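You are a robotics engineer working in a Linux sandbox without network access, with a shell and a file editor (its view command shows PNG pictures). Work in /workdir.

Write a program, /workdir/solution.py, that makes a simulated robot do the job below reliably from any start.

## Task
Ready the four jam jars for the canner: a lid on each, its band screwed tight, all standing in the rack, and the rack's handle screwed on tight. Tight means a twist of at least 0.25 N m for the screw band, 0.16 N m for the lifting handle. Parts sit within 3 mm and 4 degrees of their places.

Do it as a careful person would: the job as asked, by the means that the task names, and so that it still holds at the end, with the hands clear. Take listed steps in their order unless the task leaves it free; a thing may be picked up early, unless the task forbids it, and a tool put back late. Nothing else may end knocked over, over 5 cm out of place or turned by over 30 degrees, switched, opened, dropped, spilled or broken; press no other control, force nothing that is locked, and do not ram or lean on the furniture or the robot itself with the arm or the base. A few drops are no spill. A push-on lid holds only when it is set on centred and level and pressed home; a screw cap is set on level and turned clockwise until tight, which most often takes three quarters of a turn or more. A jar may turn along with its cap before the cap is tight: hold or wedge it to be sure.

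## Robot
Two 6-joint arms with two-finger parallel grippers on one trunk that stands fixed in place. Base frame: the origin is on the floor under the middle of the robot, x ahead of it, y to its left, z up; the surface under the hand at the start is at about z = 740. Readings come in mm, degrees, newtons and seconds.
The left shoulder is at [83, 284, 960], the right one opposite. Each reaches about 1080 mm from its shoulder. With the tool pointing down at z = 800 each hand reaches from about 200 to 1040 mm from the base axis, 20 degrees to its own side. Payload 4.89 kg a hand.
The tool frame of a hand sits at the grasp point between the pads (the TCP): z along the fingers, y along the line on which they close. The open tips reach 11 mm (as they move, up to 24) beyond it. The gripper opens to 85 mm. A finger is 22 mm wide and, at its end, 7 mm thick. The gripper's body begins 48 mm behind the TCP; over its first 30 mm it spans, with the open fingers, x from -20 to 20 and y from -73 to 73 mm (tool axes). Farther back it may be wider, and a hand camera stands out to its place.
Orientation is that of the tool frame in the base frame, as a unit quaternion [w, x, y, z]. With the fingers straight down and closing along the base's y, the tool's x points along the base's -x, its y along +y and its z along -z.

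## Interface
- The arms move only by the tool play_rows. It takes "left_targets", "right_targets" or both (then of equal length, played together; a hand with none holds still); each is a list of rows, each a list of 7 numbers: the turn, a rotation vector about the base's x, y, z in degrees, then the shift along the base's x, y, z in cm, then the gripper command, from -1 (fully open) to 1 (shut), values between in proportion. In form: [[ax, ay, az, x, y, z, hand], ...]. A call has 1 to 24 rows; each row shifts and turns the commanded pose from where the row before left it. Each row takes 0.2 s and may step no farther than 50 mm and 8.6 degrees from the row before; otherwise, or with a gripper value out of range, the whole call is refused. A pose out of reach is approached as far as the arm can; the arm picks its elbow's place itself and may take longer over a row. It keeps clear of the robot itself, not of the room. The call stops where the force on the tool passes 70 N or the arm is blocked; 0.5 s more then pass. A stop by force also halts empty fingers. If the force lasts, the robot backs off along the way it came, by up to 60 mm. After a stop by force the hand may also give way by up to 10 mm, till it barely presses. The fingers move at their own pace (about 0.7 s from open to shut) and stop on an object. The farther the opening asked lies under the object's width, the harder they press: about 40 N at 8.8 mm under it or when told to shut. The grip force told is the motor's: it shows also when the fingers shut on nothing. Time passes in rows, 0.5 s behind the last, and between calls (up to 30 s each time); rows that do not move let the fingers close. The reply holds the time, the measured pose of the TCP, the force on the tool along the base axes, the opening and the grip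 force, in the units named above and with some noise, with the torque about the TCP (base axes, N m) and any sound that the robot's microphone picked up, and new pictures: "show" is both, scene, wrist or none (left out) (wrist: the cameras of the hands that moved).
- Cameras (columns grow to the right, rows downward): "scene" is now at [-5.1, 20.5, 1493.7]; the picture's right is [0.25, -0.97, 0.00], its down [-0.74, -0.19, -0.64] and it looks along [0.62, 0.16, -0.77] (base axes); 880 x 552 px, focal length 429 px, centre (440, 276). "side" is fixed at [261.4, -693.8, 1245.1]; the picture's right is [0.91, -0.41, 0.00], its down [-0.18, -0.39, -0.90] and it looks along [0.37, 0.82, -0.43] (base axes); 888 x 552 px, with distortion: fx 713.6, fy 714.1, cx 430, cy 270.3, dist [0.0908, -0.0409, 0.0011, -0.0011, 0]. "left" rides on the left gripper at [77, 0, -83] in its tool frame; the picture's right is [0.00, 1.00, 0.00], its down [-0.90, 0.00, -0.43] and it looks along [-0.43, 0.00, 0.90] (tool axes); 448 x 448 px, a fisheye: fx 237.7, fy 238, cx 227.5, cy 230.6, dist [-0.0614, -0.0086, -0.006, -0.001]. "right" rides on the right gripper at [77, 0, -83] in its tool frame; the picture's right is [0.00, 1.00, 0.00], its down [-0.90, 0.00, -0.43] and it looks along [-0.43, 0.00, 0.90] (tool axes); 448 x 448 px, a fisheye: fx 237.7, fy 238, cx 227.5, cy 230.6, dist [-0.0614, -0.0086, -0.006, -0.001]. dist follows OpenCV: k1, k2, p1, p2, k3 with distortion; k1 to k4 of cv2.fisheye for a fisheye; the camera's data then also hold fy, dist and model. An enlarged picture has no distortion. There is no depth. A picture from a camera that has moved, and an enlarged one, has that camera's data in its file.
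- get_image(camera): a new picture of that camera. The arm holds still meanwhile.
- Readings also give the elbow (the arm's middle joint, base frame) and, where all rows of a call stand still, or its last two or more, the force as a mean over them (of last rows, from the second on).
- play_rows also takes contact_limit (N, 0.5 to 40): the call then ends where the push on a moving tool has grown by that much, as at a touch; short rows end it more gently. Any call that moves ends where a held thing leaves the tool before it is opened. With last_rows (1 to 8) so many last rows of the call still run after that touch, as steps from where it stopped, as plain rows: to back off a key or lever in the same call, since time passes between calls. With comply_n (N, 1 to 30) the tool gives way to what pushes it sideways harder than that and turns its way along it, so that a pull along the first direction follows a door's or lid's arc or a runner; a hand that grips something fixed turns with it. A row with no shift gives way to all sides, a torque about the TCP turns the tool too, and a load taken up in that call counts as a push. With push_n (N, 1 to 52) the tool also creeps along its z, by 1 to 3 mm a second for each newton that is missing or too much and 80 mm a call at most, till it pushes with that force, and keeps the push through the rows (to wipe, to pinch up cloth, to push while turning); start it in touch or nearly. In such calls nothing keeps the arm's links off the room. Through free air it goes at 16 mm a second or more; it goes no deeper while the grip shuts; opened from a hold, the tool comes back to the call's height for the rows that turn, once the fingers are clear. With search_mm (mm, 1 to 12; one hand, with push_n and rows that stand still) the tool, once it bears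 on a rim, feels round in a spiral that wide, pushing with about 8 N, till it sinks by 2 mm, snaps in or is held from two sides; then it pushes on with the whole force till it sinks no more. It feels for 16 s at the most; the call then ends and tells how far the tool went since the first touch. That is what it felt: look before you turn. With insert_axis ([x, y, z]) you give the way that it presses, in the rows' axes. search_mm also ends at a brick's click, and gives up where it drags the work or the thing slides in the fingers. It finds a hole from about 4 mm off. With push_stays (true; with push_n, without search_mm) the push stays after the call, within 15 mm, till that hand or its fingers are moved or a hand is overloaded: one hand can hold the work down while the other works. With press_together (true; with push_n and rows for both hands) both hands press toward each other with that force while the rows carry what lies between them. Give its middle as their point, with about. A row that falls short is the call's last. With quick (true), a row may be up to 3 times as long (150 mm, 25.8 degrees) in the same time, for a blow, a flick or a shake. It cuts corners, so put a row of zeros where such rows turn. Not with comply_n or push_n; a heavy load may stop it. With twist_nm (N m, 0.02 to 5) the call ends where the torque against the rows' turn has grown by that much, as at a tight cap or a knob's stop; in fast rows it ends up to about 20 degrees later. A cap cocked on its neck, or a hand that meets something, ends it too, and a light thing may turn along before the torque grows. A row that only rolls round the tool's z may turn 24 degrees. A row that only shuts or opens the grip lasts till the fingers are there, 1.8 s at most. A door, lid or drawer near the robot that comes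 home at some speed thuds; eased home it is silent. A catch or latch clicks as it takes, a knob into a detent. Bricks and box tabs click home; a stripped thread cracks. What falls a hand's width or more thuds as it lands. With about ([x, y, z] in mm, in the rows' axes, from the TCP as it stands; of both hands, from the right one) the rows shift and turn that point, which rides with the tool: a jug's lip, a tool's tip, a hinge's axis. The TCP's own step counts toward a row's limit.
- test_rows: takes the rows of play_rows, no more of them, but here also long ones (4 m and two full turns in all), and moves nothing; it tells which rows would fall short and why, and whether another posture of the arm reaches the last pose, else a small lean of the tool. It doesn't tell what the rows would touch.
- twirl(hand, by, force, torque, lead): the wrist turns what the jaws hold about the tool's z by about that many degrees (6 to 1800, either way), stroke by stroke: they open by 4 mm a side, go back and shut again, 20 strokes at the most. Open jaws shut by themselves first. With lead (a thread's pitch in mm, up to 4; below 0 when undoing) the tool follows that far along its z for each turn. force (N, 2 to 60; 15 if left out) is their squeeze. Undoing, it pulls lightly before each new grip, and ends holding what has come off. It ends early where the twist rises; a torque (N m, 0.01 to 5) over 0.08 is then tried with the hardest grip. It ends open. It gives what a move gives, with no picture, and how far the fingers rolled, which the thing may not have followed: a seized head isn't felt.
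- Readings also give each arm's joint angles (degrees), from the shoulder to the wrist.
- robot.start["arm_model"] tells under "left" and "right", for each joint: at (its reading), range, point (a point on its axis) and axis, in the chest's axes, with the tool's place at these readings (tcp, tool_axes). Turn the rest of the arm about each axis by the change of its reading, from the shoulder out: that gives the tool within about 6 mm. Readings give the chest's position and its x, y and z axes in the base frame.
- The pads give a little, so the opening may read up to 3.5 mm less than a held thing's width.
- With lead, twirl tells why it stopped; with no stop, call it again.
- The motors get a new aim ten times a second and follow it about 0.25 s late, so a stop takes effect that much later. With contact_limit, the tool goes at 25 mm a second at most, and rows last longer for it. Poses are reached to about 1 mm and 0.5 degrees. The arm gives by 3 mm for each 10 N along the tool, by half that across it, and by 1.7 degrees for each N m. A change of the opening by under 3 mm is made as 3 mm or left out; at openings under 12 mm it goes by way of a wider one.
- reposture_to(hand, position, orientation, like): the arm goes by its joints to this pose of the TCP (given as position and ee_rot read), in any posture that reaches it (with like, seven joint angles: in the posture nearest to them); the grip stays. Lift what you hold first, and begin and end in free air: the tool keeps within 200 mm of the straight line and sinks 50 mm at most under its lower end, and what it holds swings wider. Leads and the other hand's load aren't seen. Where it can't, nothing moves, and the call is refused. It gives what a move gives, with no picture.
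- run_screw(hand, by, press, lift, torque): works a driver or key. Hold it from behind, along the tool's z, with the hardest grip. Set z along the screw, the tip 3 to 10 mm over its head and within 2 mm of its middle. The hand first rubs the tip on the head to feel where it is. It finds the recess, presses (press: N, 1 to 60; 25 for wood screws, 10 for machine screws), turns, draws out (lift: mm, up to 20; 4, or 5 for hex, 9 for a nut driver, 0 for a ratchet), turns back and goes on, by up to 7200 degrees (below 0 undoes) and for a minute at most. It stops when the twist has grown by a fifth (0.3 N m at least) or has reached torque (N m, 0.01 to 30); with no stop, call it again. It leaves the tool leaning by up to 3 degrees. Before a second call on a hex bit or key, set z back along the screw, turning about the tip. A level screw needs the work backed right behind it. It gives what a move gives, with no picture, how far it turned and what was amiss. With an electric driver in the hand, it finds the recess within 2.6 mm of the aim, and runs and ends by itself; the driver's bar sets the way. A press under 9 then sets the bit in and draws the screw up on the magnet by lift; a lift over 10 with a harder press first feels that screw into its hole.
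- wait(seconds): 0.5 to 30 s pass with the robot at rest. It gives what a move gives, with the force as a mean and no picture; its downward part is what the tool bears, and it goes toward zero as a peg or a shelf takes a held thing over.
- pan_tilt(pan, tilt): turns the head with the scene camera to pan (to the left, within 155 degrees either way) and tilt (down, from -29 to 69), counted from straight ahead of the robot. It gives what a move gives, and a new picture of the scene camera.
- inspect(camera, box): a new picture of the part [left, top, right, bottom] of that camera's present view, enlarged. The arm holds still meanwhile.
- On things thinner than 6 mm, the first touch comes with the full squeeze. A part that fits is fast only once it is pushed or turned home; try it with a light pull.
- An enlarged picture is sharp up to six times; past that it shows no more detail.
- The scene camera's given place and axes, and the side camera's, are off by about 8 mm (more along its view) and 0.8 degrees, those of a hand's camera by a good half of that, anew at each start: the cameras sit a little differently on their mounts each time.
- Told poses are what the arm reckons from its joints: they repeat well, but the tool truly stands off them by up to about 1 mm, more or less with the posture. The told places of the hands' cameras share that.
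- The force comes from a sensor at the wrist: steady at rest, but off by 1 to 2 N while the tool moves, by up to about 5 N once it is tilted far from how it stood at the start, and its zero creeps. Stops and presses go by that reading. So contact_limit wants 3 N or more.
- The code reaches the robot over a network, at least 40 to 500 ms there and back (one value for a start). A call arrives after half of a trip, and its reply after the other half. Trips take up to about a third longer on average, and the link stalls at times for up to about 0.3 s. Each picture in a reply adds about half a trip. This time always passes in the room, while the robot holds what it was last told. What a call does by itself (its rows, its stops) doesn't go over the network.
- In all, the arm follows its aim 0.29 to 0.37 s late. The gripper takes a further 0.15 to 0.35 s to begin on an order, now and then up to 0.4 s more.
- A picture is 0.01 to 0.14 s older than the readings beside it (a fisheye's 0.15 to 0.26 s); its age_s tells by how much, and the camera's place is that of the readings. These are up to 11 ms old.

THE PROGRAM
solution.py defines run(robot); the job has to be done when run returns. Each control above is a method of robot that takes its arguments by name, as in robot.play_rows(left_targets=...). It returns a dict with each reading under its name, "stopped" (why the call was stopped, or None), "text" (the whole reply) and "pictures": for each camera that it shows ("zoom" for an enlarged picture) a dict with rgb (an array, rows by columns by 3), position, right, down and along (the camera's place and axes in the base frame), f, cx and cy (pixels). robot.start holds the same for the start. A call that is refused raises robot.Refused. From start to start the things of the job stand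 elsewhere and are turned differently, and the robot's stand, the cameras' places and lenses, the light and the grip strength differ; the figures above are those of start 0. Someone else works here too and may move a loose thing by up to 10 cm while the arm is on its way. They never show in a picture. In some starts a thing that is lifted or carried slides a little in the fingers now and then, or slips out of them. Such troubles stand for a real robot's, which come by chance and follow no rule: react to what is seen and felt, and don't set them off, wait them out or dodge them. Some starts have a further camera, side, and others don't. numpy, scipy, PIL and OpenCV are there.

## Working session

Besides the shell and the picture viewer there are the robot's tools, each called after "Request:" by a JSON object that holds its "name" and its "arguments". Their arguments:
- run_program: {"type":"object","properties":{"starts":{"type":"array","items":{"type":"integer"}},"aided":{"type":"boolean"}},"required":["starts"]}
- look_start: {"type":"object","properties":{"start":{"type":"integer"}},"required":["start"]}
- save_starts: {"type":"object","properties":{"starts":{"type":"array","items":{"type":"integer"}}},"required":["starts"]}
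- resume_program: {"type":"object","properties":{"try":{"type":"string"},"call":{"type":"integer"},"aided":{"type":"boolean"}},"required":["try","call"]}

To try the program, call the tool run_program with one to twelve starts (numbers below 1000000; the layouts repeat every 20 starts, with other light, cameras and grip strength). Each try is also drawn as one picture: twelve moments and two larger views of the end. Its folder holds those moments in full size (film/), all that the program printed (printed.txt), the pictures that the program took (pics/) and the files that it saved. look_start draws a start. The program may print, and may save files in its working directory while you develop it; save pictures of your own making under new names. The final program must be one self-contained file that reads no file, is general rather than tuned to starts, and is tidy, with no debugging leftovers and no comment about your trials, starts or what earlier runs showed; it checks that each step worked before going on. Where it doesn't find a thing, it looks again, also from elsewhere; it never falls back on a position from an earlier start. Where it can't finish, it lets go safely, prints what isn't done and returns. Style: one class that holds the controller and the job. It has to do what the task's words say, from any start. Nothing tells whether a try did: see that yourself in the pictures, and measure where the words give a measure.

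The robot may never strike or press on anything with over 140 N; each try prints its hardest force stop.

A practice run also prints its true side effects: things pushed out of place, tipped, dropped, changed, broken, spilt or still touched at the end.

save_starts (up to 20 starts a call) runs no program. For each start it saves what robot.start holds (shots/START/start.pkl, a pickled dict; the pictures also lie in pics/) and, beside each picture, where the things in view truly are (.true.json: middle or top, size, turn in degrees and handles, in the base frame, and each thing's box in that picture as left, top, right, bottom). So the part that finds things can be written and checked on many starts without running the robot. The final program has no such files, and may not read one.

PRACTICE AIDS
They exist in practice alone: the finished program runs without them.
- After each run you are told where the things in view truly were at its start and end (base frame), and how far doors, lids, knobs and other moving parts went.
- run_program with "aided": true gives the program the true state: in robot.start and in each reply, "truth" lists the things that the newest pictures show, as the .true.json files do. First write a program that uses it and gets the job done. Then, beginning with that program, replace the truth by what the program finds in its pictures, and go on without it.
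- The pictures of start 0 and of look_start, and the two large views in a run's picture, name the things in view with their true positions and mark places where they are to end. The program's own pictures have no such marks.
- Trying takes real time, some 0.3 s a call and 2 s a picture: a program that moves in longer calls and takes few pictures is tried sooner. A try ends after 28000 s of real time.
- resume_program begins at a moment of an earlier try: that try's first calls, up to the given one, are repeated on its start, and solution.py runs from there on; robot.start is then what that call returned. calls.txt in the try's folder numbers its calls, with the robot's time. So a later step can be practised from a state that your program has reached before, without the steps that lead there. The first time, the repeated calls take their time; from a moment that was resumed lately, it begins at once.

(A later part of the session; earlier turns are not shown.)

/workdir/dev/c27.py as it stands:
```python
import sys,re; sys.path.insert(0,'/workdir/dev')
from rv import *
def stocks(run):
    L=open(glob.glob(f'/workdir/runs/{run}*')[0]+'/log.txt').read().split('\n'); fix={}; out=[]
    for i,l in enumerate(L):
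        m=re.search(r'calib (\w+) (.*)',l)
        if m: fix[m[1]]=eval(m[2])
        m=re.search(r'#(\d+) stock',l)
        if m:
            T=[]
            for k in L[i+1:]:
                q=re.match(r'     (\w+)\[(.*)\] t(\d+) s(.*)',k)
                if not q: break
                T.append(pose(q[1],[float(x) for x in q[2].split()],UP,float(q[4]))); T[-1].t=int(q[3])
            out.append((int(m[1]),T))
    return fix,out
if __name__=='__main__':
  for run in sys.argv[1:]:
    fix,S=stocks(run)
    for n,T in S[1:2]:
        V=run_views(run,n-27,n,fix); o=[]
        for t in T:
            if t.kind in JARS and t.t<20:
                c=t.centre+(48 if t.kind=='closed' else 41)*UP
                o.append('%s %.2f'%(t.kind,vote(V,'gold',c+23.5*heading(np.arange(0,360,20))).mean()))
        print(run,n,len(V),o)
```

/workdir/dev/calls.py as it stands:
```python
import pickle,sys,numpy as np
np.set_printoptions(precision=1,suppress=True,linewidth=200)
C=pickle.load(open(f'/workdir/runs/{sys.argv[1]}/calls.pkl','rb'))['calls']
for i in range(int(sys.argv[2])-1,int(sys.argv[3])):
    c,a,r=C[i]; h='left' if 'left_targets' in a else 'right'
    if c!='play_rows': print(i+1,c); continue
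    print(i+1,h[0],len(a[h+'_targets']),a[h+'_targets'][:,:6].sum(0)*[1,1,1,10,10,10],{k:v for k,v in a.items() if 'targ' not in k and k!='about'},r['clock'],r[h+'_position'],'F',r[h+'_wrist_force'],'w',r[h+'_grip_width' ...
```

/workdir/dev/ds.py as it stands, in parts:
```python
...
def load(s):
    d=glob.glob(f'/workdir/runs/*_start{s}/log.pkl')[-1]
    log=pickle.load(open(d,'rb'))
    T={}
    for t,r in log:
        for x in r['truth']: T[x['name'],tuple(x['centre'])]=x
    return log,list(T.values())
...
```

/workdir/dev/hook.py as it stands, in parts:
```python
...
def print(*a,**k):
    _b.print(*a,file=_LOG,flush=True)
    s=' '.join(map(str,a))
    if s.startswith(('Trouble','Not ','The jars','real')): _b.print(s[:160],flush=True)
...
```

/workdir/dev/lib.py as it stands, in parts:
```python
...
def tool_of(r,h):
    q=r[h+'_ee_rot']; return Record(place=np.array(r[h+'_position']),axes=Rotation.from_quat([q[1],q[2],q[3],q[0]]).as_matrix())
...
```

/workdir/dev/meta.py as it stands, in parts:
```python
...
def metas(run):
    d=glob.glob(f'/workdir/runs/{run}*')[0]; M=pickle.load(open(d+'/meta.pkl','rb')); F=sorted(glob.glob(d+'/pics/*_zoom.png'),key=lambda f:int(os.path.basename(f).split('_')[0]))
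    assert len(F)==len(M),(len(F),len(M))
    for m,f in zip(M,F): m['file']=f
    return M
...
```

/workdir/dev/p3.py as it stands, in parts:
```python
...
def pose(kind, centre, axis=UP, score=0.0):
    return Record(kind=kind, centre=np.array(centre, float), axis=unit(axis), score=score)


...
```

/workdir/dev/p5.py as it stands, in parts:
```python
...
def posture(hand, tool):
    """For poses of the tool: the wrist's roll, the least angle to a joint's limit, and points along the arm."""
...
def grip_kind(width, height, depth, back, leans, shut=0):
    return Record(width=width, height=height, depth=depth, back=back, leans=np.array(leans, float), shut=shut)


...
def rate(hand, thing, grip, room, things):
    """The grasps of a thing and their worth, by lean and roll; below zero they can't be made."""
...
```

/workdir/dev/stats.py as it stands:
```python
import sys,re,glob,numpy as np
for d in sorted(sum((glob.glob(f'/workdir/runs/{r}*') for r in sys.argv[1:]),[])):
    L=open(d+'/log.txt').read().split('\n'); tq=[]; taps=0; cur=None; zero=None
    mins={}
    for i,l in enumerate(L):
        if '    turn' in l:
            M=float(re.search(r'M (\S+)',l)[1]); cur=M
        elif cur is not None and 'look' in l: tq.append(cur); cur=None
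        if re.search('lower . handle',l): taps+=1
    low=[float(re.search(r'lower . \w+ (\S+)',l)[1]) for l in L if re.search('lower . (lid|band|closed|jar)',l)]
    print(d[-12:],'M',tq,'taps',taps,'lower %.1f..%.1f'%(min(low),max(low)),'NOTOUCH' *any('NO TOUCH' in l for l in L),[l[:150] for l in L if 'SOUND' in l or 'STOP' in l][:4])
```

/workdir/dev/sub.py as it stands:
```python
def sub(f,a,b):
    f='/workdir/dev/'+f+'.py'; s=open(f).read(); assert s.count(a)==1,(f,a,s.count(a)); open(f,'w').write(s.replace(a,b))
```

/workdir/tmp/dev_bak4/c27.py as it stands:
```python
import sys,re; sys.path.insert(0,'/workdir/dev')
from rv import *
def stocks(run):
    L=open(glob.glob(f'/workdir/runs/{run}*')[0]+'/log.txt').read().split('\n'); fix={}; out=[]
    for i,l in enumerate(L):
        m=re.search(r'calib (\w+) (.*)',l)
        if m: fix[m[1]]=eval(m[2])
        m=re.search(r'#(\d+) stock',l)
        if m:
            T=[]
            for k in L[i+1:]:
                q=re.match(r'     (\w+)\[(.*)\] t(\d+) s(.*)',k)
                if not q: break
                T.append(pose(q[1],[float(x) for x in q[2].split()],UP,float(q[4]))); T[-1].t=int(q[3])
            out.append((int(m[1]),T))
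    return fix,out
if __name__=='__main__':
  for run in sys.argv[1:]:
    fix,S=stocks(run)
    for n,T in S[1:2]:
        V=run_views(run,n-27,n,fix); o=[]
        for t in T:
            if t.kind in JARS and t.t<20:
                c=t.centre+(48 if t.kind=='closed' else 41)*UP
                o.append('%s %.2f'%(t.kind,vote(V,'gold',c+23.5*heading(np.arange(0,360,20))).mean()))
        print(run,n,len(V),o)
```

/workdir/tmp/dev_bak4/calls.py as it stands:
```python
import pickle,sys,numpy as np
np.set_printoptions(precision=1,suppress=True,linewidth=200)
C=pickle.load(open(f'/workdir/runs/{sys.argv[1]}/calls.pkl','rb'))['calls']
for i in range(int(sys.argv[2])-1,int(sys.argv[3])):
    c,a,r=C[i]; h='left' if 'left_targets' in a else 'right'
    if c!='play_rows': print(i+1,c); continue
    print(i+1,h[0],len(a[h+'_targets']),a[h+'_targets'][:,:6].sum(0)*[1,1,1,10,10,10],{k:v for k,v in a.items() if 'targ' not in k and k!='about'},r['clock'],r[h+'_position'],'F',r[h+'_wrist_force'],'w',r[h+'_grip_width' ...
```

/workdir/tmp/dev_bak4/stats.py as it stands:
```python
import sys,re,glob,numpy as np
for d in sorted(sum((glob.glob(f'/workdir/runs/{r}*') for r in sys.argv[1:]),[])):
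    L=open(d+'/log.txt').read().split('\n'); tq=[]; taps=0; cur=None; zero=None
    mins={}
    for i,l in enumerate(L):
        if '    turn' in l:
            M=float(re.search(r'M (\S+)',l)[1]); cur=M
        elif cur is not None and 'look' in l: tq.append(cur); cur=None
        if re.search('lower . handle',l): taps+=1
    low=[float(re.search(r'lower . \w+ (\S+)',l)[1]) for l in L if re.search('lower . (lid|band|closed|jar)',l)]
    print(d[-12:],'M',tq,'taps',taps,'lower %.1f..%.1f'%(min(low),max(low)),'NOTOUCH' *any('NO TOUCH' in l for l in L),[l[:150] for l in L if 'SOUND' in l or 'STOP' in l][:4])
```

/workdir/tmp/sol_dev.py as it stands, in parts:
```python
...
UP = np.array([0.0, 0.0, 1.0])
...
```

```bash
cd /workdir; cat dev/meta.py | head -30; cat > dev/c31.py <<'E'
import sys; sys.path.insert(0,'/workdir/dev')
from c27 import *
np.set_printoptions(precision=1,suppress=True,linewidth=200)
D=pickle.load(open('/workdir/runs/026_start252/calls.pkl','rb')); C=D['calls']; room=D['room']
rd={}
for i,(c,a,r) in enumerate(C):
    rd.update(r)
    if i+1 in (548,550,552):
        t=tool_of(rd,'right'); A=posture('right',t)
        print(i+1,t.place,t.axes.round(2).tolist(),rd['right_joint angles'],rd['right_elbow'],A.margin,A.roll)
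        print(A.points)
for i,(c,a,r) in enumerate(C):
    rd.update(r)
    if i+1 in range(100,200) and c=='play_rows' and 'right_targets' in a and abs(tool_of(rd,'right').axes[2,2])<0.4: print(i+1,rd['right_position'],rd['right_joint angles'])
E
python3 dev/c31.py; head -20 runs/026_start252/log.txt; ls runs/026_start252 runs/026_start252/film; cat runs/026_start252/printed.txt | tail -30
```

```text
exec(open('/workdir/dev/lib.py').read())
import json
def metas(run):
    d=glob.glob(f'/workdir/runs/{run}*')[0]; M=pickle.load(open(d+'/meta.pkl','rb')); F=sorted(glob.glob(d+'/pics/*_zoom.png'),key=lambda f:int(os.path.basename(f).split('_')[0]))
    assert len(F)==len(M),(len(F),len(M))
    for m,f in zip(M,F): m['file']=f
    return M
def view_of(m):
    pic=dict(m['pic'],rgb=cv2.imread(m['file'])[:,:,::-1].copy())
    v=make_view(pic,m['hand'],Record(**m['tool']),m['width'],m['fix'],m['wood'],[p for b in m['behind'] for p in rims(Record(**b),2)]); v.rgb=pic['rgb']; return v,Record(**m['thing'])
def shown(v,th,col=(0,255,0)):
    im=v.rgb[:,:,::-1].copy(); im[v.free<.5]=im[v.free<.5]//2+np.uint8([60,0,0]); im=draw(v,th,col=col,im=im)
    return np.pad(im,((0,448-im.shape[0]),(0,448-im.shape[1]),(0,0)))
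if __name__=='__main__':
    M=metas(sys.argv[1]); ims=[]
    for m in M:
        if m['n'] in map(int,sys.argv[2:]):
            v,th=view_of(m); f=locate(th,[v]); print(m['n'],th.kind,th.centre,f.centre-th.centre,'%.1f'%angle_between(f.axis,th.axis),'%.2f'%f.score,m['wood'])
            ims+= [shown(v,f)]
    save(ims,min(4,len(ims)))
548 [ 381.3 -118.4  809.5] [[-0.11, 0.71, -0.7], [0.11, 0.71, 0.7], [0.99, 0.0, -0.15]] [-0.2, 40.1, 0.0, 110.2, 72.8, 45.8, 8.7] [334.0, -413.7, 1285.0] 33.76752196652524 8.681073346882789
[[ 527.8 -414.8  944.6]
 [ 500.1 -415.7  993.3]
 [ 472.4 -416.6 1041.9]
 [ 444.6 -417.5 1090.6]
 [ 416.9 -418.3 1139.2]
 [ 389.1 -419.2 1187.9]
 [ 361.4 -420.1 1236.5]
 [ 333.7 -421.  1285.2]
 [ 334.2 -287.  1285.2]
 [ 279.4 -286.8 1220.1]
 [ 224.7 -286.6 1155.1]
 [ 528.1 -351.3  944.6]
 [ 528.3 -287.8  944.6]
 [ 539.1 -287.8  895.8]
 [ 550.  -287.9  847. ]
 [ 522.1 -259.8  840.8]]
550 [361.4 -62.9 814.8] [[-0.12, 0.7, -0.7], [0.11, 0.71, 0.7], [0.99, 0.01, -0.16]] [6.5, 38.9, 0.0, 111.0, 74.9, 39.6, 11.1] [323.9, -383.0, 1290.9] 27.543024100810406 11.097943217943886
[[ 519.1 -360.6  951.3]
 [ 491.4 -364.7  999.8]
 [ 463.7 -368.9 1048.3]
 [ 435.9 -373.1 1096.8]
 [ 408.2 -377.2 1145.3]
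 [ 380.5 -381.4 1193.8]
 [ 352.8 -385.6 1242.3]
 [ 325.1 -389.7 1290.8]
 [ 309.9 -256.6 1290.8]
 [ 256.9 -262.7 1224.6]
 [ 203.9 -268.7 1158.5]
 [ 511.9 -297.5  951.3]
 [ 504.7 -234.4  951.3]
 [ 517.5 -232.9  903. ]
 [ 530.4 -231.4  854.7]
 [ 502.5 -203.6  848.1]]
552 [ 404.1 -104.2  825. ] [[-0.12, 0.7, -0.7], [0.11, 0.71, 0.7], [0.99, 0.01, -0.16]] [1.5, 39.9, 0.0, 105.8, 69.3, 44.5, 9.2] [331.9, -406.0, 1286.0] 32.42283745837697 9.235483168151307
[[ 552.8 -400.3  962.1]
 [ 521.3 -402.1 1008.4]
 [ 489.8 -403.9 1054.7]
 [ 458.4 -405.7 1101. ]
 [ 426.9 -407.5 1147.3]
 [ 395.4 -409.4 1193.5]
 [ 363.9 -411.2 1239.8]
 [ 332.4 -413.  1286.1]
 [ 329.  -279.  1286.1]
 [ 274.5 -280.4 1220.9]
 [ 220.  -281.8 1155.7]
 [ 551.2 -336.8  962.1]
 [ 549.5 -273.3  962.1]
 [ 561.3 -273.   913.5]
 [ 573.1 -272.7  864.9]
 [ 545.2 -244.9  858.3]]
  63 #41 calib right [0.08, 0.36, -0.1, -2.01, 5.97, -5.14]
  89 #57 calib left [-0.16, -0.13, -0.1, -0.75, -3.59, -6.64]
  89 #57 stock missing [] 
     rack[621.5  81.3 740. ] t0 s1.62
     jar[553.4 426.4 788.2] t3 s1.58
     jar[438.7 546.9 785.8] t13 s1.41
     jar[547.1 236.9 788.6] t2 s1.39
     jar[585.5 635.  770.8] t84 s1.11
     lid[ 593.  -175.3  766.1] t3 s1.52
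     lid[ 601.3 -265.   766. ] t2 s1.51
     lid[ 511.4 -273.1  765.7] t4 s1.48
     lid[ 503.5 -182.9  766.3] t5 s1.46
     band[697.4 564.3 758.7] t2 s1.70
     band[558.6 -92.2 756.8] t20 s1.67
     band[727.7 367.9 758.2] t2 s1.66
     band[ 753.8 -309.   757.5] t5 s1.56
     handle[ 515.2 -367.3  806.2] t1 s0.93
  89 #57 TO_STATION 
 125 #61   look l jar[548.9 240.3 781. ] t180 s0.79 d [1.  2.7 1.4] n4  ERR[ 0.   0.6 -0. ]/t0
 138 #67   grip l w 55.6 tilt 0 off [-0.4  0.6 -0.8] F [0.1, 0.5, -0.2]
runs/026_start252:
calls.pkl
calls.txt
film
film.png
log.txt
meta.pkl
pics
printed.txt
solution.py

runs/026_start252/film:
00_0s.png
01_38s.png
02_75s.png
03_164s.png
04_234s.png
05_326s.png
06_450s.png
07_618s.png
08_809s.png
09_1002s.png
10_1190s.png
11_1367s.png
Trouble: stopped in row 4 (right hand): the arm was blocked (forearm on something outside); the commanded pose is now the measured one
The jars are ready for the canner.
real 1881 s, cpu 131, clock 1367, MB 439
```

```bash
cd /workdir; python3 - <<'E'
import cv2,numpy as np
F=['04_234s','05_326s','07_618s','08_809s','09_1002s','10_1190s']
I=[cv2.imread(f'runs/026_start252/film/{f}.png') for f in F]; print(I[0].shape)
I=[cv2.resize(i,(640,int(640*i.shape[0]/i.shape[1]))) for i in I]
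cv2.imwrite('tmp/a.png',np.vstack([np.hstack(I[:3]),np.hstack(I[3:])]))
E
grep -n "grip\b.*tilt 81\|TIGHTEN\|handle" runs/026_start252/log.txt | cut -c1-150 | head -20
python3 - <<'E'
import pickle,numpy as np
M=pickle.load(open('/workdir/runs/026_start252/meta.pkl','rb'))
last=None
for m in M:
    for x in m['truth'] or []:
        if x['name']=='lifting handle':
            s=(tuple(x['centre']),x.get('tilt'))
            if s!=last: print(m['n'],s)
            last=s
E
```

```text
(400, 640, 3)
17:     handle[ 515.2 -367.3  806.2] t1 s0.93
40: 229 #119 TIGHTEN 
42: 249 #129   grip l w 55.9 tilt 81 off [-0.2  0.2  0.5] F [2.4, 0.6, -3.3]
88: 469 #256 TIGHTEN 
90: 489 #266   grip l w 55.6 tilt 81 off [-0.   0.5 -0.6] F [2.6, 0.4, -3.4]
134: 703 #386 TIGHTEN 
136: 721 #394   grip l w 55.9 tilt 81 off [-0.1  0.2 -0. ] F [2.2, -0.3, -3.2]
197: 994 #546 TIGHTEN 
208:     handle[ 494.1 -295.7  762.4] t88 s1.20
209:1054 #578 TIGHTEN 
211:1083 #590   grip l w 55.9 tilt 81 off [0.3 0.1 0.3] F [2.0, 0.5, -2.8]
243:1202 #656   look r handle[ 493.4 -294.6  763.5] t87 s0.80 d [-0.7  1.1  1.1] n3  ERR[-0.6 -0.6  0.5]/t87
246:1218 #667   load r handle slide [0.  0.1 0. ] 0.0deg s0.32/0.44  ['0.44']  TRUE[1.  0.2 0.4]/t1
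247:1223 #669   lower r handle -0.2 F [-0.4, 0.7, 2.2] touch
248:1228 #673   look r handle[304.4 101.6 801.5] t0 s0.83 d [ 0.4 -0.4 -0. ] n1  ERR[ 0.4 -1.4  0.5]/t0
250:1231 #675   look r handle[303.5 102.7 801.5] t0 s0.75 d [-0.9  1.1  0. ] n1  ERR[-0.5 -0.3  0.5]/t0
254:1245 #684   load r handle slide [-0.5 -0.1 -0.2] 0.3deg s0.55/0.51  ['0.51']  TRUE[ 0.4  0.2 -0.7]/t0
255:1260 #689   lower r handle 0.3 F [-0.2, 0.3, 1.1] touch
286:1362 #742   look r handle[622.8  81.7 822.7] t0 s0.59 d [-0.8 -0.2  0.7] n1  ERR[-1.2 -0.3  0.7]/t0
29 ((515.0, -366.0, 810.0), 0)
581 ((494.0, -294.0, 763.0), 87)
664 ((493.0, -294.0, 763.0), 87)
667 ((304.0, 103.0, 842.0), 1)
673 ((304.0, 103.0, 801.0), 0)
680 ((304.0, 103.0, 802.0), 0)
683 ((665.0, 58.0, 936.0), 0)
742 ((624.0, 82.0, 822.0), 0)
```

View /workdir/tmp/a.png

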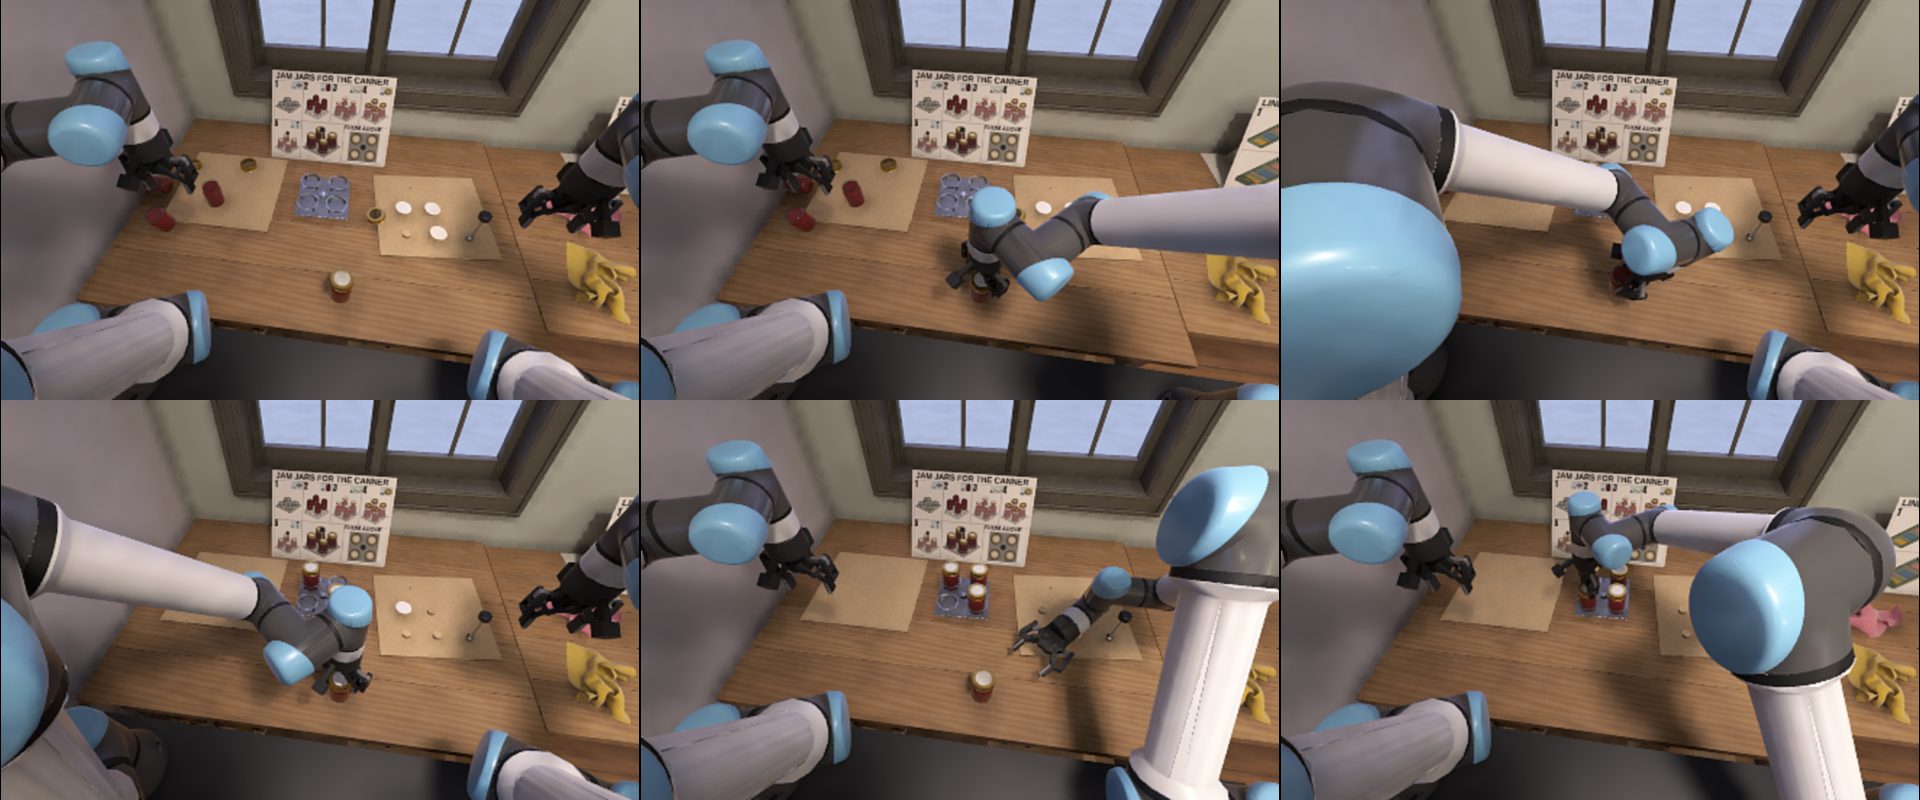

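```bash
cd /workdir; cat dev/lib.py | head -30; cat dev/t2.py; cat dev/sub.py; cat dev/p1.py
```

```text
import sys,os,time; sys.path.insert(0,'/workdir/dev')
from ds import *
for f in ('p0','p1','p2','p3','p4','p5'):
    if os.path.exists(f'/workdir/dev/{f}.py'): exec(compile(open(f'/workdir/dev/{f}.py').read(),f+'.py','exec'))
np.set_printoptions(precision=2,suppress=True,linewidth=200)
def tool_of(r,h):
    q=r[h+'_ee_rot']; return Record(place=np.array(r[h+'_position']),axes=Rotation.from_quat([q[1],q[2],q[3],q[0]]).as_matrix())
def mk(r,h,cam=None,fix=None,wood=None):
    v=make_view(r['pictures'][cam or h],h,tool_of(r,h),r[h+'_grip_width'],np.zeros(6) if fix is None else fix[h],wood); v.rgb=r['pictures'][cam or h]['rgb']; return v
def survey_views(log,fix=None): return [mk(r,h,fix=fix) for t,r in log if t=='survey' for h in HANDS]
def save(ims,n,name='a'):
    ims=list(ims)
    while len(ims)%n: ims.append(0*ims[0])
    cv2.imwrite(f'/workdir/tmp/{name}.png',np.vstack([np.hstack(ims[i:i+n]) for i in range(0,len(ims),n)]))
KIND={'jam jar':'jar','jar lid':'lid','screw band':'band','lifting handle':'handle','canning rack':'rack'}
def draw(v,th,k=1,col=(0,255,0),im=None):
    if im is None: im=cv2.resize(v.rgb[:,:,::-1],None,fx=k,fy=k,interpolation=cv2.INTER_CUBIC)
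    L=outline(th.kind,th.centre[None],th.axis[None],v); px,o,l=L.pixels,L.outward,L.length
    for u,n,w in zip(px[0],o[0],l[0]):
        if w>0:
            u=(u+.5)*k-.5; t=n[::-1]*[1,-1]*2.5
            cv2.line(im,tuple(((u-t)*16).astype(int)),tuple(((u+t)*16).astype(int)),col,1,cv2.LINE_AA,4)
    return im
FIX=pickle.load(open('/workdir/tmp/fix.pkl','rb'))
# offline planning check on true layouts, with a kinematic fake robot
exec(open('/workdir/dev/lib.py').read())
exec(compile(open('/workdir/dev/p6.py').read(),'p6.py','exec'))
W=pickle.load(open('/workdir/tmp/world.pkl','rb')); RES=pickle.load(open('/workdir/tmp/res.pkl','rb'))
class Fake:
    Refused=KeyboardInterrupt
    def __init__(s):
        s.t={'left':frame([600,374,1083],DOWN),'right':frame([537,-160,1088],DOWN)}; s.w=dict.fromkeys(HANDS,85.); s.clock=0; s.start=s.read(); s.m=0
    def read(s):
        r={'stopped':None}
        for h in HANDS:
            q=Rotation.from_matrix(s.t[h].axes).as_quat(); r[h+'_ee_rot']=[q[3],*q[:3]]; r[h+'_position']=s.t[h].place; r[h+'_grip_width']=s.w[h]; r[h+'_moment']=[0,0,0]
        return r
    def play_rows(s,**k):
        h='left' if 'left_targets' in k else 'right'; rows=np.array(k[h+'_targets'])
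        for r in rows:
            assert np.linalg.norm(r[3:6])<=5 and (np.linalg.norm(r[:3])<=8.6 or not r[3:6].any())
            s.t[h]=frame(s.t[h].place+10*r[3:6],turn(r[:3])@s.t[h].axes)
            if posture(h,s.t[h]).margin<-4: print('   LIMIT',h,s.t[h].place,posture(h,s.t[h]).margin)
            s.clock+=max(.2,np.linalg.norm(r[3:6])*10/25*('contact_limit' in k))
        s.clock+=.8
        if not s.c.load[h]: s.w[h]=(1-rows[-1,6])*42.5
        return s.read()
class C(Canner):
    def look(s,h,t): pass
    def look_at_load(s,h): pass
    def fit_load(s,h,*a): return s.load[h]
    def zoom(s,*a): pass
    def shut(s,h,g): s.opening[h]=g.shut; s.robot.w[h]=g.width; s.readings.update(s.robot.read())
    def screw(s,h,p,g,st,sw): print('sweep',sw,end=' '); s.back_out(h,g)
    def lower(s,h,goal,tool,a,p):
        r=Canner.lower(s,h,goal,tool,a,0); return 0
    def close_on(s,h,g,t):
        print('[%s w%d tilt%d]'%(h[0],g.width,angle_between(t.axes[:,2],-UP)),end=' '); Canner.close_on(s,h,g,t)
    def set_aside(s,t): print('ASIDE',t[0].kind,end=' '); return Canner.set_aside(s,t)
for st in [int(a) for a in sys.argv[1:]] or STARTS:
    log,T=load(st); room=map_room(survey_views(log,FIX[st])); f=Fake(); c=C(f); f.c=c; c.room=room; t0=time.time()
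    th=[]
    for x in sorted(RES[st],key=lambda x:-x.score):
        if not any(o.kind==x.kind and level_distance(o.centre,x.centre)<30 for o in th):
            t=min((t for t in T if KIND.get(t['name'])==x.kind),key=lambda t:level_distance(x.centre,t['centre']))
            if x.kind!='rack':
                x.centre=np.array(t['centre'])
                if t['tilt']<2: x.axis=UP
            th.append(x)
    for t in T:
        if t['name']=='jar lid' and not any(o.kind=='lid' and level_distance(o.centre,t['centre'])<30 for o in th): th.append(pose('lid',t['centre']))
    if os.environ.get('FLIP'):
        for k,dy in (('lid',-120),('band',150)):
            x=[o for o in th if o.kind==k][0]; sp=free_spots(room,th)[0]; x.axis=-UP; x.centre=sp+[30,dy,lowest(k,-UP)]
    c.things=th; c.posts=[pose('post',l.centre) for l in c.all('lid')]
    print('START',st,len(th))
    try:
        n=0
        while c.step() and n<40: n+=1; print('|',end=' ')
        c.clear_hands()
    except RuntimeError as e:
        import traceback; print('FAIL',e,[ (x.name,x.lineno) for x in traceback.extract_tb(e.__traceback__)])
    print('\n  ',c.undone(),'station',c.station,'sim %.0f cpu %.0f'%(f.clock,time.time()-t0))
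    if os.environ.get('DBG'):
        print([(t.kind,t.centre.round()) for t in c.things]); print(free_spots(room,c.obstacles())); print([g.centre for g in c.resting_places('lid')])
        im=np.dstack([room.table*80+room.bare*120]*3).astype(np.uint8)
        for t in c.obstacles(): cv2.circle(im,tuple(((t.centre[:2]-ROOM[0])/CELL).astype(int)[::-1].tolist()),7,(0,0,255),1)
        for t in free_spots(room,c.obstacles()): cv2.circle(im,tuple(((t[:2]-ROOM[0])/CELL).astype(int)[::-1].tolist()),3,(0,255,0),1)
        cv2.imwrite('/workdir/tmp/a.png',cv2.resize(im[::-1,::-1],None,fx=2,fy=2))
def sub(f,a,b):
    f='/workdir/dev/'+f+'.py'; s=open(f).read(); assert s.count(a)==1,(f,a,s.count(a)); open(f,'w').write(s.replace(a,b))

# ---------------------------------------------------------------- the gripper's shape

def tip_reach(width):
    """How far the fingertips stand beyond the TCP at this opening."""
    return np.sqrt(57.15 ** 2 - (width / 2 - 5.4) ** 2) - 32.4


def gripper_boxes(width):
    """The hand as boxes (low corner, high corner) in its tool frame, fingers first."""
    tip, half = tip_reach(width), width / 2
    boxes = []
    for side in (-1, 1):
        for x, inner, outer, z0, z1 in ((11, half, half + 8, tip - 6, tip),
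                                        (11, half, half + 15, tip - 39, tip - 6),
                                        (14, half + 4, half + 34, tip - 62, tip - 39)):
            y0, y1 = sorted((side * inner, side * outer))
            boxes.append(((-x, y0, z0), (x, y1, z1)))
    boxes += [((-19, -72, -96), (19, 72, -48)), ((-38, -38, -200), (38, 38, -96)),
              ((-56, -16, -126), (-33, 16, -88)), ((38, -7, -133), (70, 7, -108)), ((64, -16, -122), (101, 16, -87))]
    return np.array(boxes, float)


def box_points(box, spacing):
    """Points on the faces of a box, its corners among them."""
    lines = [np.linspace(low, high, 2 + int((high - low) / spacing)) for low, high in box.T]
    points = np.stack(np.meshgrid(*lines), -1).reshape(-1, 3)
    return points[((points == box[0]) | (points == box[1])).any(1)]
```

```bash
cd /workdir; cp -r dev tmp/dev_bak5; python3 - <<'E'
import sys; sys.path.insert(0,'dev')
from sub import sub
sub('p5',"""    points += [(end + knuckle) / 2, knuckle, (knuckle + wrist) / 2, wrist, wrist + 40 * z]
""","""    points += [end - 38 * UP, (end + knuckle) / 2, knuckle, (knuckle + wrist) / 2, wrist - 10 * z, wrist + 35 * z]
""")
E
cat > dev/c32.py <<'E'
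import sys; sys.path.insert(0,'/workdir/dev')
from c27 import *
D=pickle.load(open('/workdir/runs/026_start250/calls.pkl','rb')); room=D['room']; room.failed=[]
M=metas('026_start250'); m=[m for m in M if m['n']==547][0]; lid=Record(**m['thing']); print(lid.centre,lid.axis)
fix,S=stocks('026_start250'); posts=[pose('post',[*t.centre[:2],766]) for t in S[0][1] if t.kind=='lid']
others=[t for t in S[2][1] if t.kind not in('lid','rack')]
for name,O in (('all',others+posts),('no handle',[o for o in others if o.kind!='handle']+posts),('no posts',others)):
    g=grip_kind(48.6,3,4,16,(0,8,-8,16,-16,25,-25,35,-35,45,-45))
    print(name,rate('right',lid,g,room,O)[1].max(1))
E
python3 dev/c32.py
```

```text
[ 539.82 -118.59  761.55] [0.23 0.46 0.86]
all [-100.   -100.   -100.   -100.   -100.   -100.   -100.     35.9    41.35   43.51   43.01]
no handle [45.23 45.16 45.   44.35 44.06 44.13 43.81 43.99 43.61 43.51 43.01]
no posts [-100.   -100.   -100.   -100.   -100.   -100.   -100.     36.86   45.24   46.96   46.96]
```

```bash
cd /workdir; python3 dev/calls.py 025_start213 460 467 | cut -c1-200; echo; python3 dev/calls.py 024_start0 88 94 | cut -c1-200; echo; grep -n -B3 "slipped" runs/018_start20[07]/log.txt | cut -c1-200; grep -h "USED" runs/0[12]*/log.txt | cut -c1-170 | head -30; grep -c . /dev/null; grep -h "lower . jar" runs/02[056]*/log.txt | awk '{print int($6)}' | sort -n | uniq -c | tr '\n' ';'
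```

```text
460 r 1 [-0.  -0.2 -0.1  0.3  0.2  0.4] {} 812.2 [542.9, -82.5, 803.3] F [-1.0, 0.0, 1.2] w 62.9 0.0 
461 r 4 [ -0.1   0.5   0.4  -0.4   0.3 -16.8] {'contact_limit': 6} 813.7 [542.5, -81.6, 786.2] F [-0.3, -0.2, 1.5] w 62.9 0.1 
462 r 1 [-0.  -0.2 -0.  -0.  -0.6  0.3] {} 814.6 [542.6, -82.5, 786.3] F [-0.8, -0.5, 1.9] w 62.9 0.0 
463 r 1 [0. 0. 0. 0. 0. 0.] {} 816.7 [542.7, -82.7, 786.4] F [-0.6, -0.3, 2.1] w 48.4 18.2 
464 inspect
465 r 4 [ 0.  0.  0.  0.  0. 35.] {} 818.5 [542.5, -82.6, 821.7] F [-1.0, 0.0, 0.2] w 43.7 1.3 
466 r 8 [   0.    -0.2   15.  -187.8  129.4   65.8] {} 819.2 [538.8, -79.5, 822.8] F [-0.1, -0.5, 0.9] w 37.7 0.0 stopped in row 1 (right hand): the held thing left the tool; the commanded pose is now
467 r 1 [0. 0. 0. 0. 0. 0.] {} 820.4 [538.6, -79.5, 822.8] F [-0.3, -0.7, 0.8] w 49.7 0.1 

88 r 1 [ 0.   0.   0.2 -0.7  0.6 -0.2] {} 755.2 [532.4, -224.5, 786.0] F [-0.2, -0.2, -0.1] w 63.4 0.0 
89 r 1 [ 0.   0.   0.2 -0.3 -0.6  0.5] {} 756.4 [531.5, -224.8, 787.0] F [0.0, 0.3, -0.3] w 63.4 0.1 
90 r 1 [0. 0. 0. 0. 0. 0.] {} 758.7 [531.6, -224.8, 787.0] F [0.1, 0.4, -0.3] w 48.0 23.4 
91 inspect
92 r 4 [ 0.  0.  0.  0.  0. 35.] {} 761.2 [531.6, -224.7, 822.1] F [-0.4, 0.1, -1.5] w 48.0 23.2 
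93 r 15 [   0.     0.    44.7 -227.9  419.1   65.4] {} 765.2 [304.1, 193.7, 887.1] F [0.2, -0.5, -0.1] w 41.3 0.1 stopped in row 15 (right hand): the held thing left the tool; the commanded pose is no
94 r 1 [0. 0. 0. 0. 0. 0.] {} 766.8 [304.1, 193.7, 887.2] F [0.2, -0.5, -0.3] w 53.1 0.1 

runs/018_start200/log.txt-54- 358 #161   grip r w 55.9 tilt 0 off [-0.4 -0.3 -0.8] F [1.1, -0.3, -0.6]
runs/018_start200/log.txt-55- 358 #162   ref [ 0.5 -0.6  1.3] 1.4deg s1.32  TRUE[ 2.2  0.5 -0. ]/t0
runs/018_start200/log.txt-56- 360 #163 RAISED [('step', 1555), ('to_rack', 1501), ('bring', 1369), ('fetch', 1280), ('line', 1002), ('follow', 998), ('play', 988)] ['closed[308.4  -4.7 781. ] t0 s1.68
runs/018_start200/log.txt:57:Trouble: the closed slipped out of the right hand
--
runs/018_start200/log.txt-128- 800 #369   ref [-1.3 -1.7  2. ] 4.0deg s0.84  TRUE[-0.7  0.1  0. ]/t0
runs/018_start200/log.txt-129- 803 #370    STOP stopped in row 4 (right hand): the held thing left the tool; the commanded pose is now the measured one
runs/018_start200/log.txt-130- 803 #370 RAISED [('step', 1561), ('put_on', 1456), ('bring', 1369), ('fetch', 1280), ('line', 1002), ('follow', 998), ('play', 988)] ['lid[ 532.6 -136.7  766. ] t0 s1.37
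runs/018_start200/log.txt:131:Trouble: the lid slipped out of the right hand
--
runs/018_start207/log.txt-33- 205 #103   grip l w 55.7 tilt 0 off [-0.3  0.3 -0.1] F [0.1, 0.5, 0.5]
runs/018_start207/log.txt-34- 205 #104   ref [-0.  -0.7  0.4] 0.2deg s0.61  TRUE[-1.   0.6 -0. ]/t0
runs/018_start207/log.txt-35- 209 #105 RAISED [('step', 1563), ('to_station', 1446), ('fetch', 1280), ('line', 1002), ('follow', 998), ('play', 988)] ['jar[491.3  89.  781. ] t0 s1.35']
runs/018_start207/log.txt:36:Trouble: the jar slipped out of the left hand
 321 #174   load r closed slide [ 0.3 -0.  -2.4] 1.4deg s1.27/1.43 USED  TRUE[ 0.9 -0.3 -0. ]/t0
1139 #623   load r handle slide [-1.7  2.2 -2.2] 0.7deg s0.67/0.58 USED  TRUE[-2.6  1.6 -1.1]/t1
1256 #551   load r handle slide [-1.7  0.  -0.7] 1.8deg s0.36/0.54 USED  TRUE[0.  0.5 0.1]/t0
 209 #110   load r band slide [-3.8  0.6 12.9] 12.2deg s1.05/0.97 USED  TRUE[ 0.5 -0.4  1.1]/t0
 243 #136   load r band slide [-4.   0.7 12.8] 11.9deg s1.15/0.93 USED  TRUE[-0.7  0.2  0.8]/t1
 273 #158   load r band slide [-3.9 -0.1 12.5] 12.9deg s1.14/0.99 USED  TRUE[-0.5 -0.2  0.3]/t0
 512 #298   load l band slide [-0.2  0.4 11.8] 15.5deg s1.06/0.93 USED  TRUE[ 1.6 -0.4 -0.7]/t1
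 546 #324   load l band slide [-3.5 -0.1 11.2] 5.9deg s1.16/0.94 USED  TRUE[ 1.  -0.3  0.2]/t1
 654 #384   load l closed slide [ 0.7  0.3 -3.2] 0.7deg s1.27/1.30 USED  TRUE[-0.7  0.2 -0.7]/t0
 848 #421   load l band slide [-13.8   0.8   4.8] 14.2deg s0.55/0.64 USED  TRUE[0.3 0.1 0.1]/t2
1054 #504   load r band slide [ 2.  -0.4  0. ] 0.1deg s1.16/1.10 USED  TRUE[ 0.8 -0.3 -0.8]/t0
 415 #189   load r closed slide [-0.3  0.  -2.8] 0.8deg s1.32/1.37 USED  TRUE[-0.5 -0.7  0.2]/t0
 852 #396   load r lid slide [-1.9 -0.2 -0.4] 0.1deg s0.84/0.86 USED  TRUE[-0.7  0.4  0.2]/t1
1253 #575   load r band slide [2.  0.2 0. ] 0.4deg s1.19/1.14 USED  TRUE[ 1.4 -0.6 -0.1]/t0
1465 #681   load r handle slide [-0.4 -0.2  7. ] 0.7deg s0.57/0.72 USED  TRUE[-1.6 -1.1  6.8]/t0
1505 #690   load r handle slide [-3.5  2.   0.4] 1.0deg s0.72/0.62 USED  TRUE[-2.1  1.1  0.6]/t1
1213 #688   load r handle slide [-2.8  0.6  0.8] 2.9deg s0.60/0.60 USED ['0.32', '0.60', '0.60']  TRUE[-2.8  0.6 -0.5]/t3
 210 #114   load r band slide [-1.   0.  -4.6] 0.5deg s1.25/1.13 USED ['0.36', '1.13', '1.13']  TRUE[ 0.4 -0.6 -4.8]/t1
0
      2 -1;     80 0;      8 1;      4 2;      2 3;      1 7;      1 20;      1 26;      1 28;
```

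```bash
cd /workdir; grep -H "USED" runs/0[12]*/log.txt | cut -c1-100; python3 dev/stats.py 026; for s in 240 245; do grep -B4 -A18 "met something" runs/026_start$s/log.txt | cut -c1-150; done
```

```text
runs/018_start201/log.txt: 321 #174   load r closed slide [ 0.3 -0.  -2.4] 1.4deg s1.27/1.43 USED  T
runs/018_start201/log.txt:1139 #623   load r handle slide [-1.7  2.2 -2.2] 0.7deg s0.67/0.58 USED  T
runs/018_start205/log.txt:1256 #551   load r handle slide [-1.7  0.  -0.7] 1.8deg s0.36/0.54 USED  T
runs/018_start206/log.txt: 209 #110   load r band slide [-3.8  0.6 12.9] 12.2deg s1.05/0.97 USED  TR
runs/018_start206/log.txt: 243 #136   load r band slide [-4.   0.7 12.8] 11.9deg s1.15/0.93 USED  TR
runs/018_start206/log.txt: 273 #158   load r band slide [-3.9 -0.1 12.5] 12.9deg s1.14/0.99 USED  TR
runs/018_start206/log.txt: 512 #298   load l band slide [-0.2  0.4 11.8] 15.5deg s1.06/0.93 USED  TR
runs/018_start206/log.txt: 546 #324   load l band slide [-3.5 -0.1 11.2] 5.9deg s1.16/0.94 USED  TRU
runs/018_start206/log.txt: 654 #384   load l closed slide [ 0.7  0.3 -3.2] 0.7deg s1.27/1.30 USED  T
runs/018_start211/log.txt: 848 #421   load l band slide [-13.8   0.8   4.8] 14.2deg s0.55/0.64 USED 
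runs/018_start211/log.txt:1054 #504   load r band slide [ 2.  -0.4  0. ] 0.1deg s1.16/1.10 USED  TRU
runs/018_start217/log.txt: 415 #189   load r closed slide [-0.3  0.  -2.8] 0.8deg s1.32/1.37 USED  T
runs/018_start217/log.txt: 852 #396   load r lid slide [-1.9 -0.2 -0.4] 0.1deg s0.84/0.86 USED  TRUE
runs/018_start217/log.txt:1253 #575   load r band slide [2.  0.2 0. ] 0.4deg s1.19/1.14 USED  TRUE[ 
runs/018_start217/log.txt:1465 #681   load r handle slide [-0.4 -0.2  7. ] 0.7deg s0.57/0.72 USED  T
runs/018_start217/log.txt:1505 #690   load r handle slide [-3.5  2.   0.4] 1.0deg s0.72/0.62 USED  T
runs/020_start228/log.txt:1213 #688   load r handle slide [-2.8  0.6  0.8] 2.9deg s0.60/0.60 USED ['
runs/025_start213/log.txt: 210 #114   load r band slide [-1.   0.  -4.6] 0.5deg s1.25/1.13 USED ['0.
026_start240 M [0.59, 0.53, 0.56, 0.49, 0.33] taps 1 lower -0.8..1.2  []
026_start241 M [0.57, 0.61, 0.53, 0.53, 0.37] taps 7 lower -0.9..0.8  []
026_start243 M [0.56, 0.54, 0.55, 0.56, 0.36] taps 3 lower -0.6..1.1  []
026_start245 M [0.5, 0.52, 0.55, 0.53, 0.4] taps 3 lower -0.8..1.0 NOTOUCH []
026_start246 M [0.54, 0.61, 0.57, 0.52, 0.39] taps 2 lower -0.7..0.9 NOTOUCH []
026_start250 M [0.51, 0.58, 0.52] taps 0 lower -1.0..28.2  [' 896 #478    STOP stopped in row 5 (right hand): the held thing left the tool; the commanded pose is now the measured one', ' 967 #517    STOP stopped in row 5 (right hand): the held thing left the tool; the commanded pose is now the measured one']
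026_start252 M [0.66, 0.53, 0.59, 0.62, 0.38] taps 2 lower -0.9..2.3 NOTOUCH ['1005 #550    STOP stopped in row 4 (right hand): the arm was blocked (forearm on something outside); the commanded pose is now the measured one']
026_start258 M [0.51, 0.61, 0.71, 0.53, 0.55] taps 1 lower -0.6..0.6  []
 188 #100   look r lid[308.1  -2.8 822.3] t0 s1.42 d [-0.1  0.   0.3] n1  ERR[0.1 0.2 0.3]/t0
 188 #100 PUT_ON band
 203 #105   look l band[555.  417.6 757.5] t0 s1.47 d [ 1.3 -0.2 -2.3] n3  ERR[ 1.  -0.5 -0.5]/t0
 208 #107 RAISED RuntimeError [('step', 1657), ('put_on', 1539), ('bring', 1448), ('fetch', 1352), ('take', 1326), ('close_on', 1304)] ['band[554.6 41
Trouble: the left hand met something on its way in
 254 #135 stock missing [] 
     rack[682.2  75.  740. ] t0 s1.71
     band[ 705.7 -184.3  759.3] t2 s1.60
     jar[749.2 423.4 787.8] t2 s1.57
     jar[724.  549.8 788.8] t4 s1.56
     lid[ 531.6 -134.8  765.6] t4 s1.55
     band[683.2 220.3 756. ] t14 s1.54
     lid[ 531.4 -225.5  764.6] t5 s1.54
     lid[ 621.9 -225.   765.4] t3 s1.53
     lidded[308.2  -4.4 781.6] t1 s1.53
     band[ 453.5 -173.6  756. ] t16 s1.46
     jar[479.3 580.4 788.2] t4 s1.35
     handle[ 686.8 -304.5  807.6] t1 s1.05
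     band[515.7 379.2 760.8] t3 s1.67
 254 #135 PUT_ON band
 274 #140   look l band[516.4 378.9 757.5] t0 s1.58 d [ 0.7 -0.3 -3.3] n3  ERR[ 0.4 -0.1 -0.5]/t0
 283 #145   grip l w 56.8 tilt 0 off [-0.  -0.3  0.4] F [0.2, 0.1, 0.7]
 283 #146   ref [ 0.2 -0.3 -1.7] 0.2deg s1.19  TRUE[ 0.8 -0.2 -0.5]/t0
 397 #198   look r closed[601.4  79.7 789. ] t0 s1.71 d [ 0.4 -0.9 -0. ] n1  ERR[-0.6  0.7 -0. ]/t0
 397 #198 TO_STATION 
 411 #203   look l jar[835.9 453.  781. ] t180 s0.77 d [-2.  -0.8  3.2] n4  ERR[-1.  -0.5 -0. ]/t0
 419 #207 RAISED RuntimeError [('step', 1661), ('to_station', 1529), ('fetch', 1352), ('take', 1326), ('close_on', 1304)] ['jar[837.  453.5 790. ] t0 
Trouble: the left hand met something on its way in
 471 #235 stock missing [] 
     band[702.5 527.5 757.5] t2 s1.78
     band[631.6 398.1 760.1] t2 s1.69
     band[ 841.  -131.4  757.5] t4 s1.54
     lid[721.6 -85.6 765.7] t3 s1.51
     lid[ 631.1 -175.4  766.3] t4 s1.50
     lid[631.4 -85.2 765.7] t4 s1.49
     rack[560.3 130.3 740. ] t0 s1.40
     closed[601.3  82.6 790.8] t5 s1.40
     jar[786.  217.2 769.9] t88 s1.21
     handle[ 665.1 -416.6  754.8] t88 s1.12
     jar[495.6 550.6 769.1] t89 s1.08
     jar[830.8 505.3 786.5] t4 s1.53
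 471 #235 TO_STATION 
 493 #240   look l jar[828.7 502.9 781. ] t180 s0.85 d [-1.5 -1.6  3.5] n4  ERR[-0.8 -0.3 -0. ]/t0
 507 #247   grip l w 55.6 tilt 0 off [-0.4  0.  -0.7] F [0.6, 0.3, -0.1]
 507 #248   ref [-0.1 -0.2 -0.2] 0.5deg s0.48  TRUE[-0.8 -0.4  0. ]/t0
 522 #253   lower l jar 0.2 F [0.2, 0.2, -2.1] touch
```

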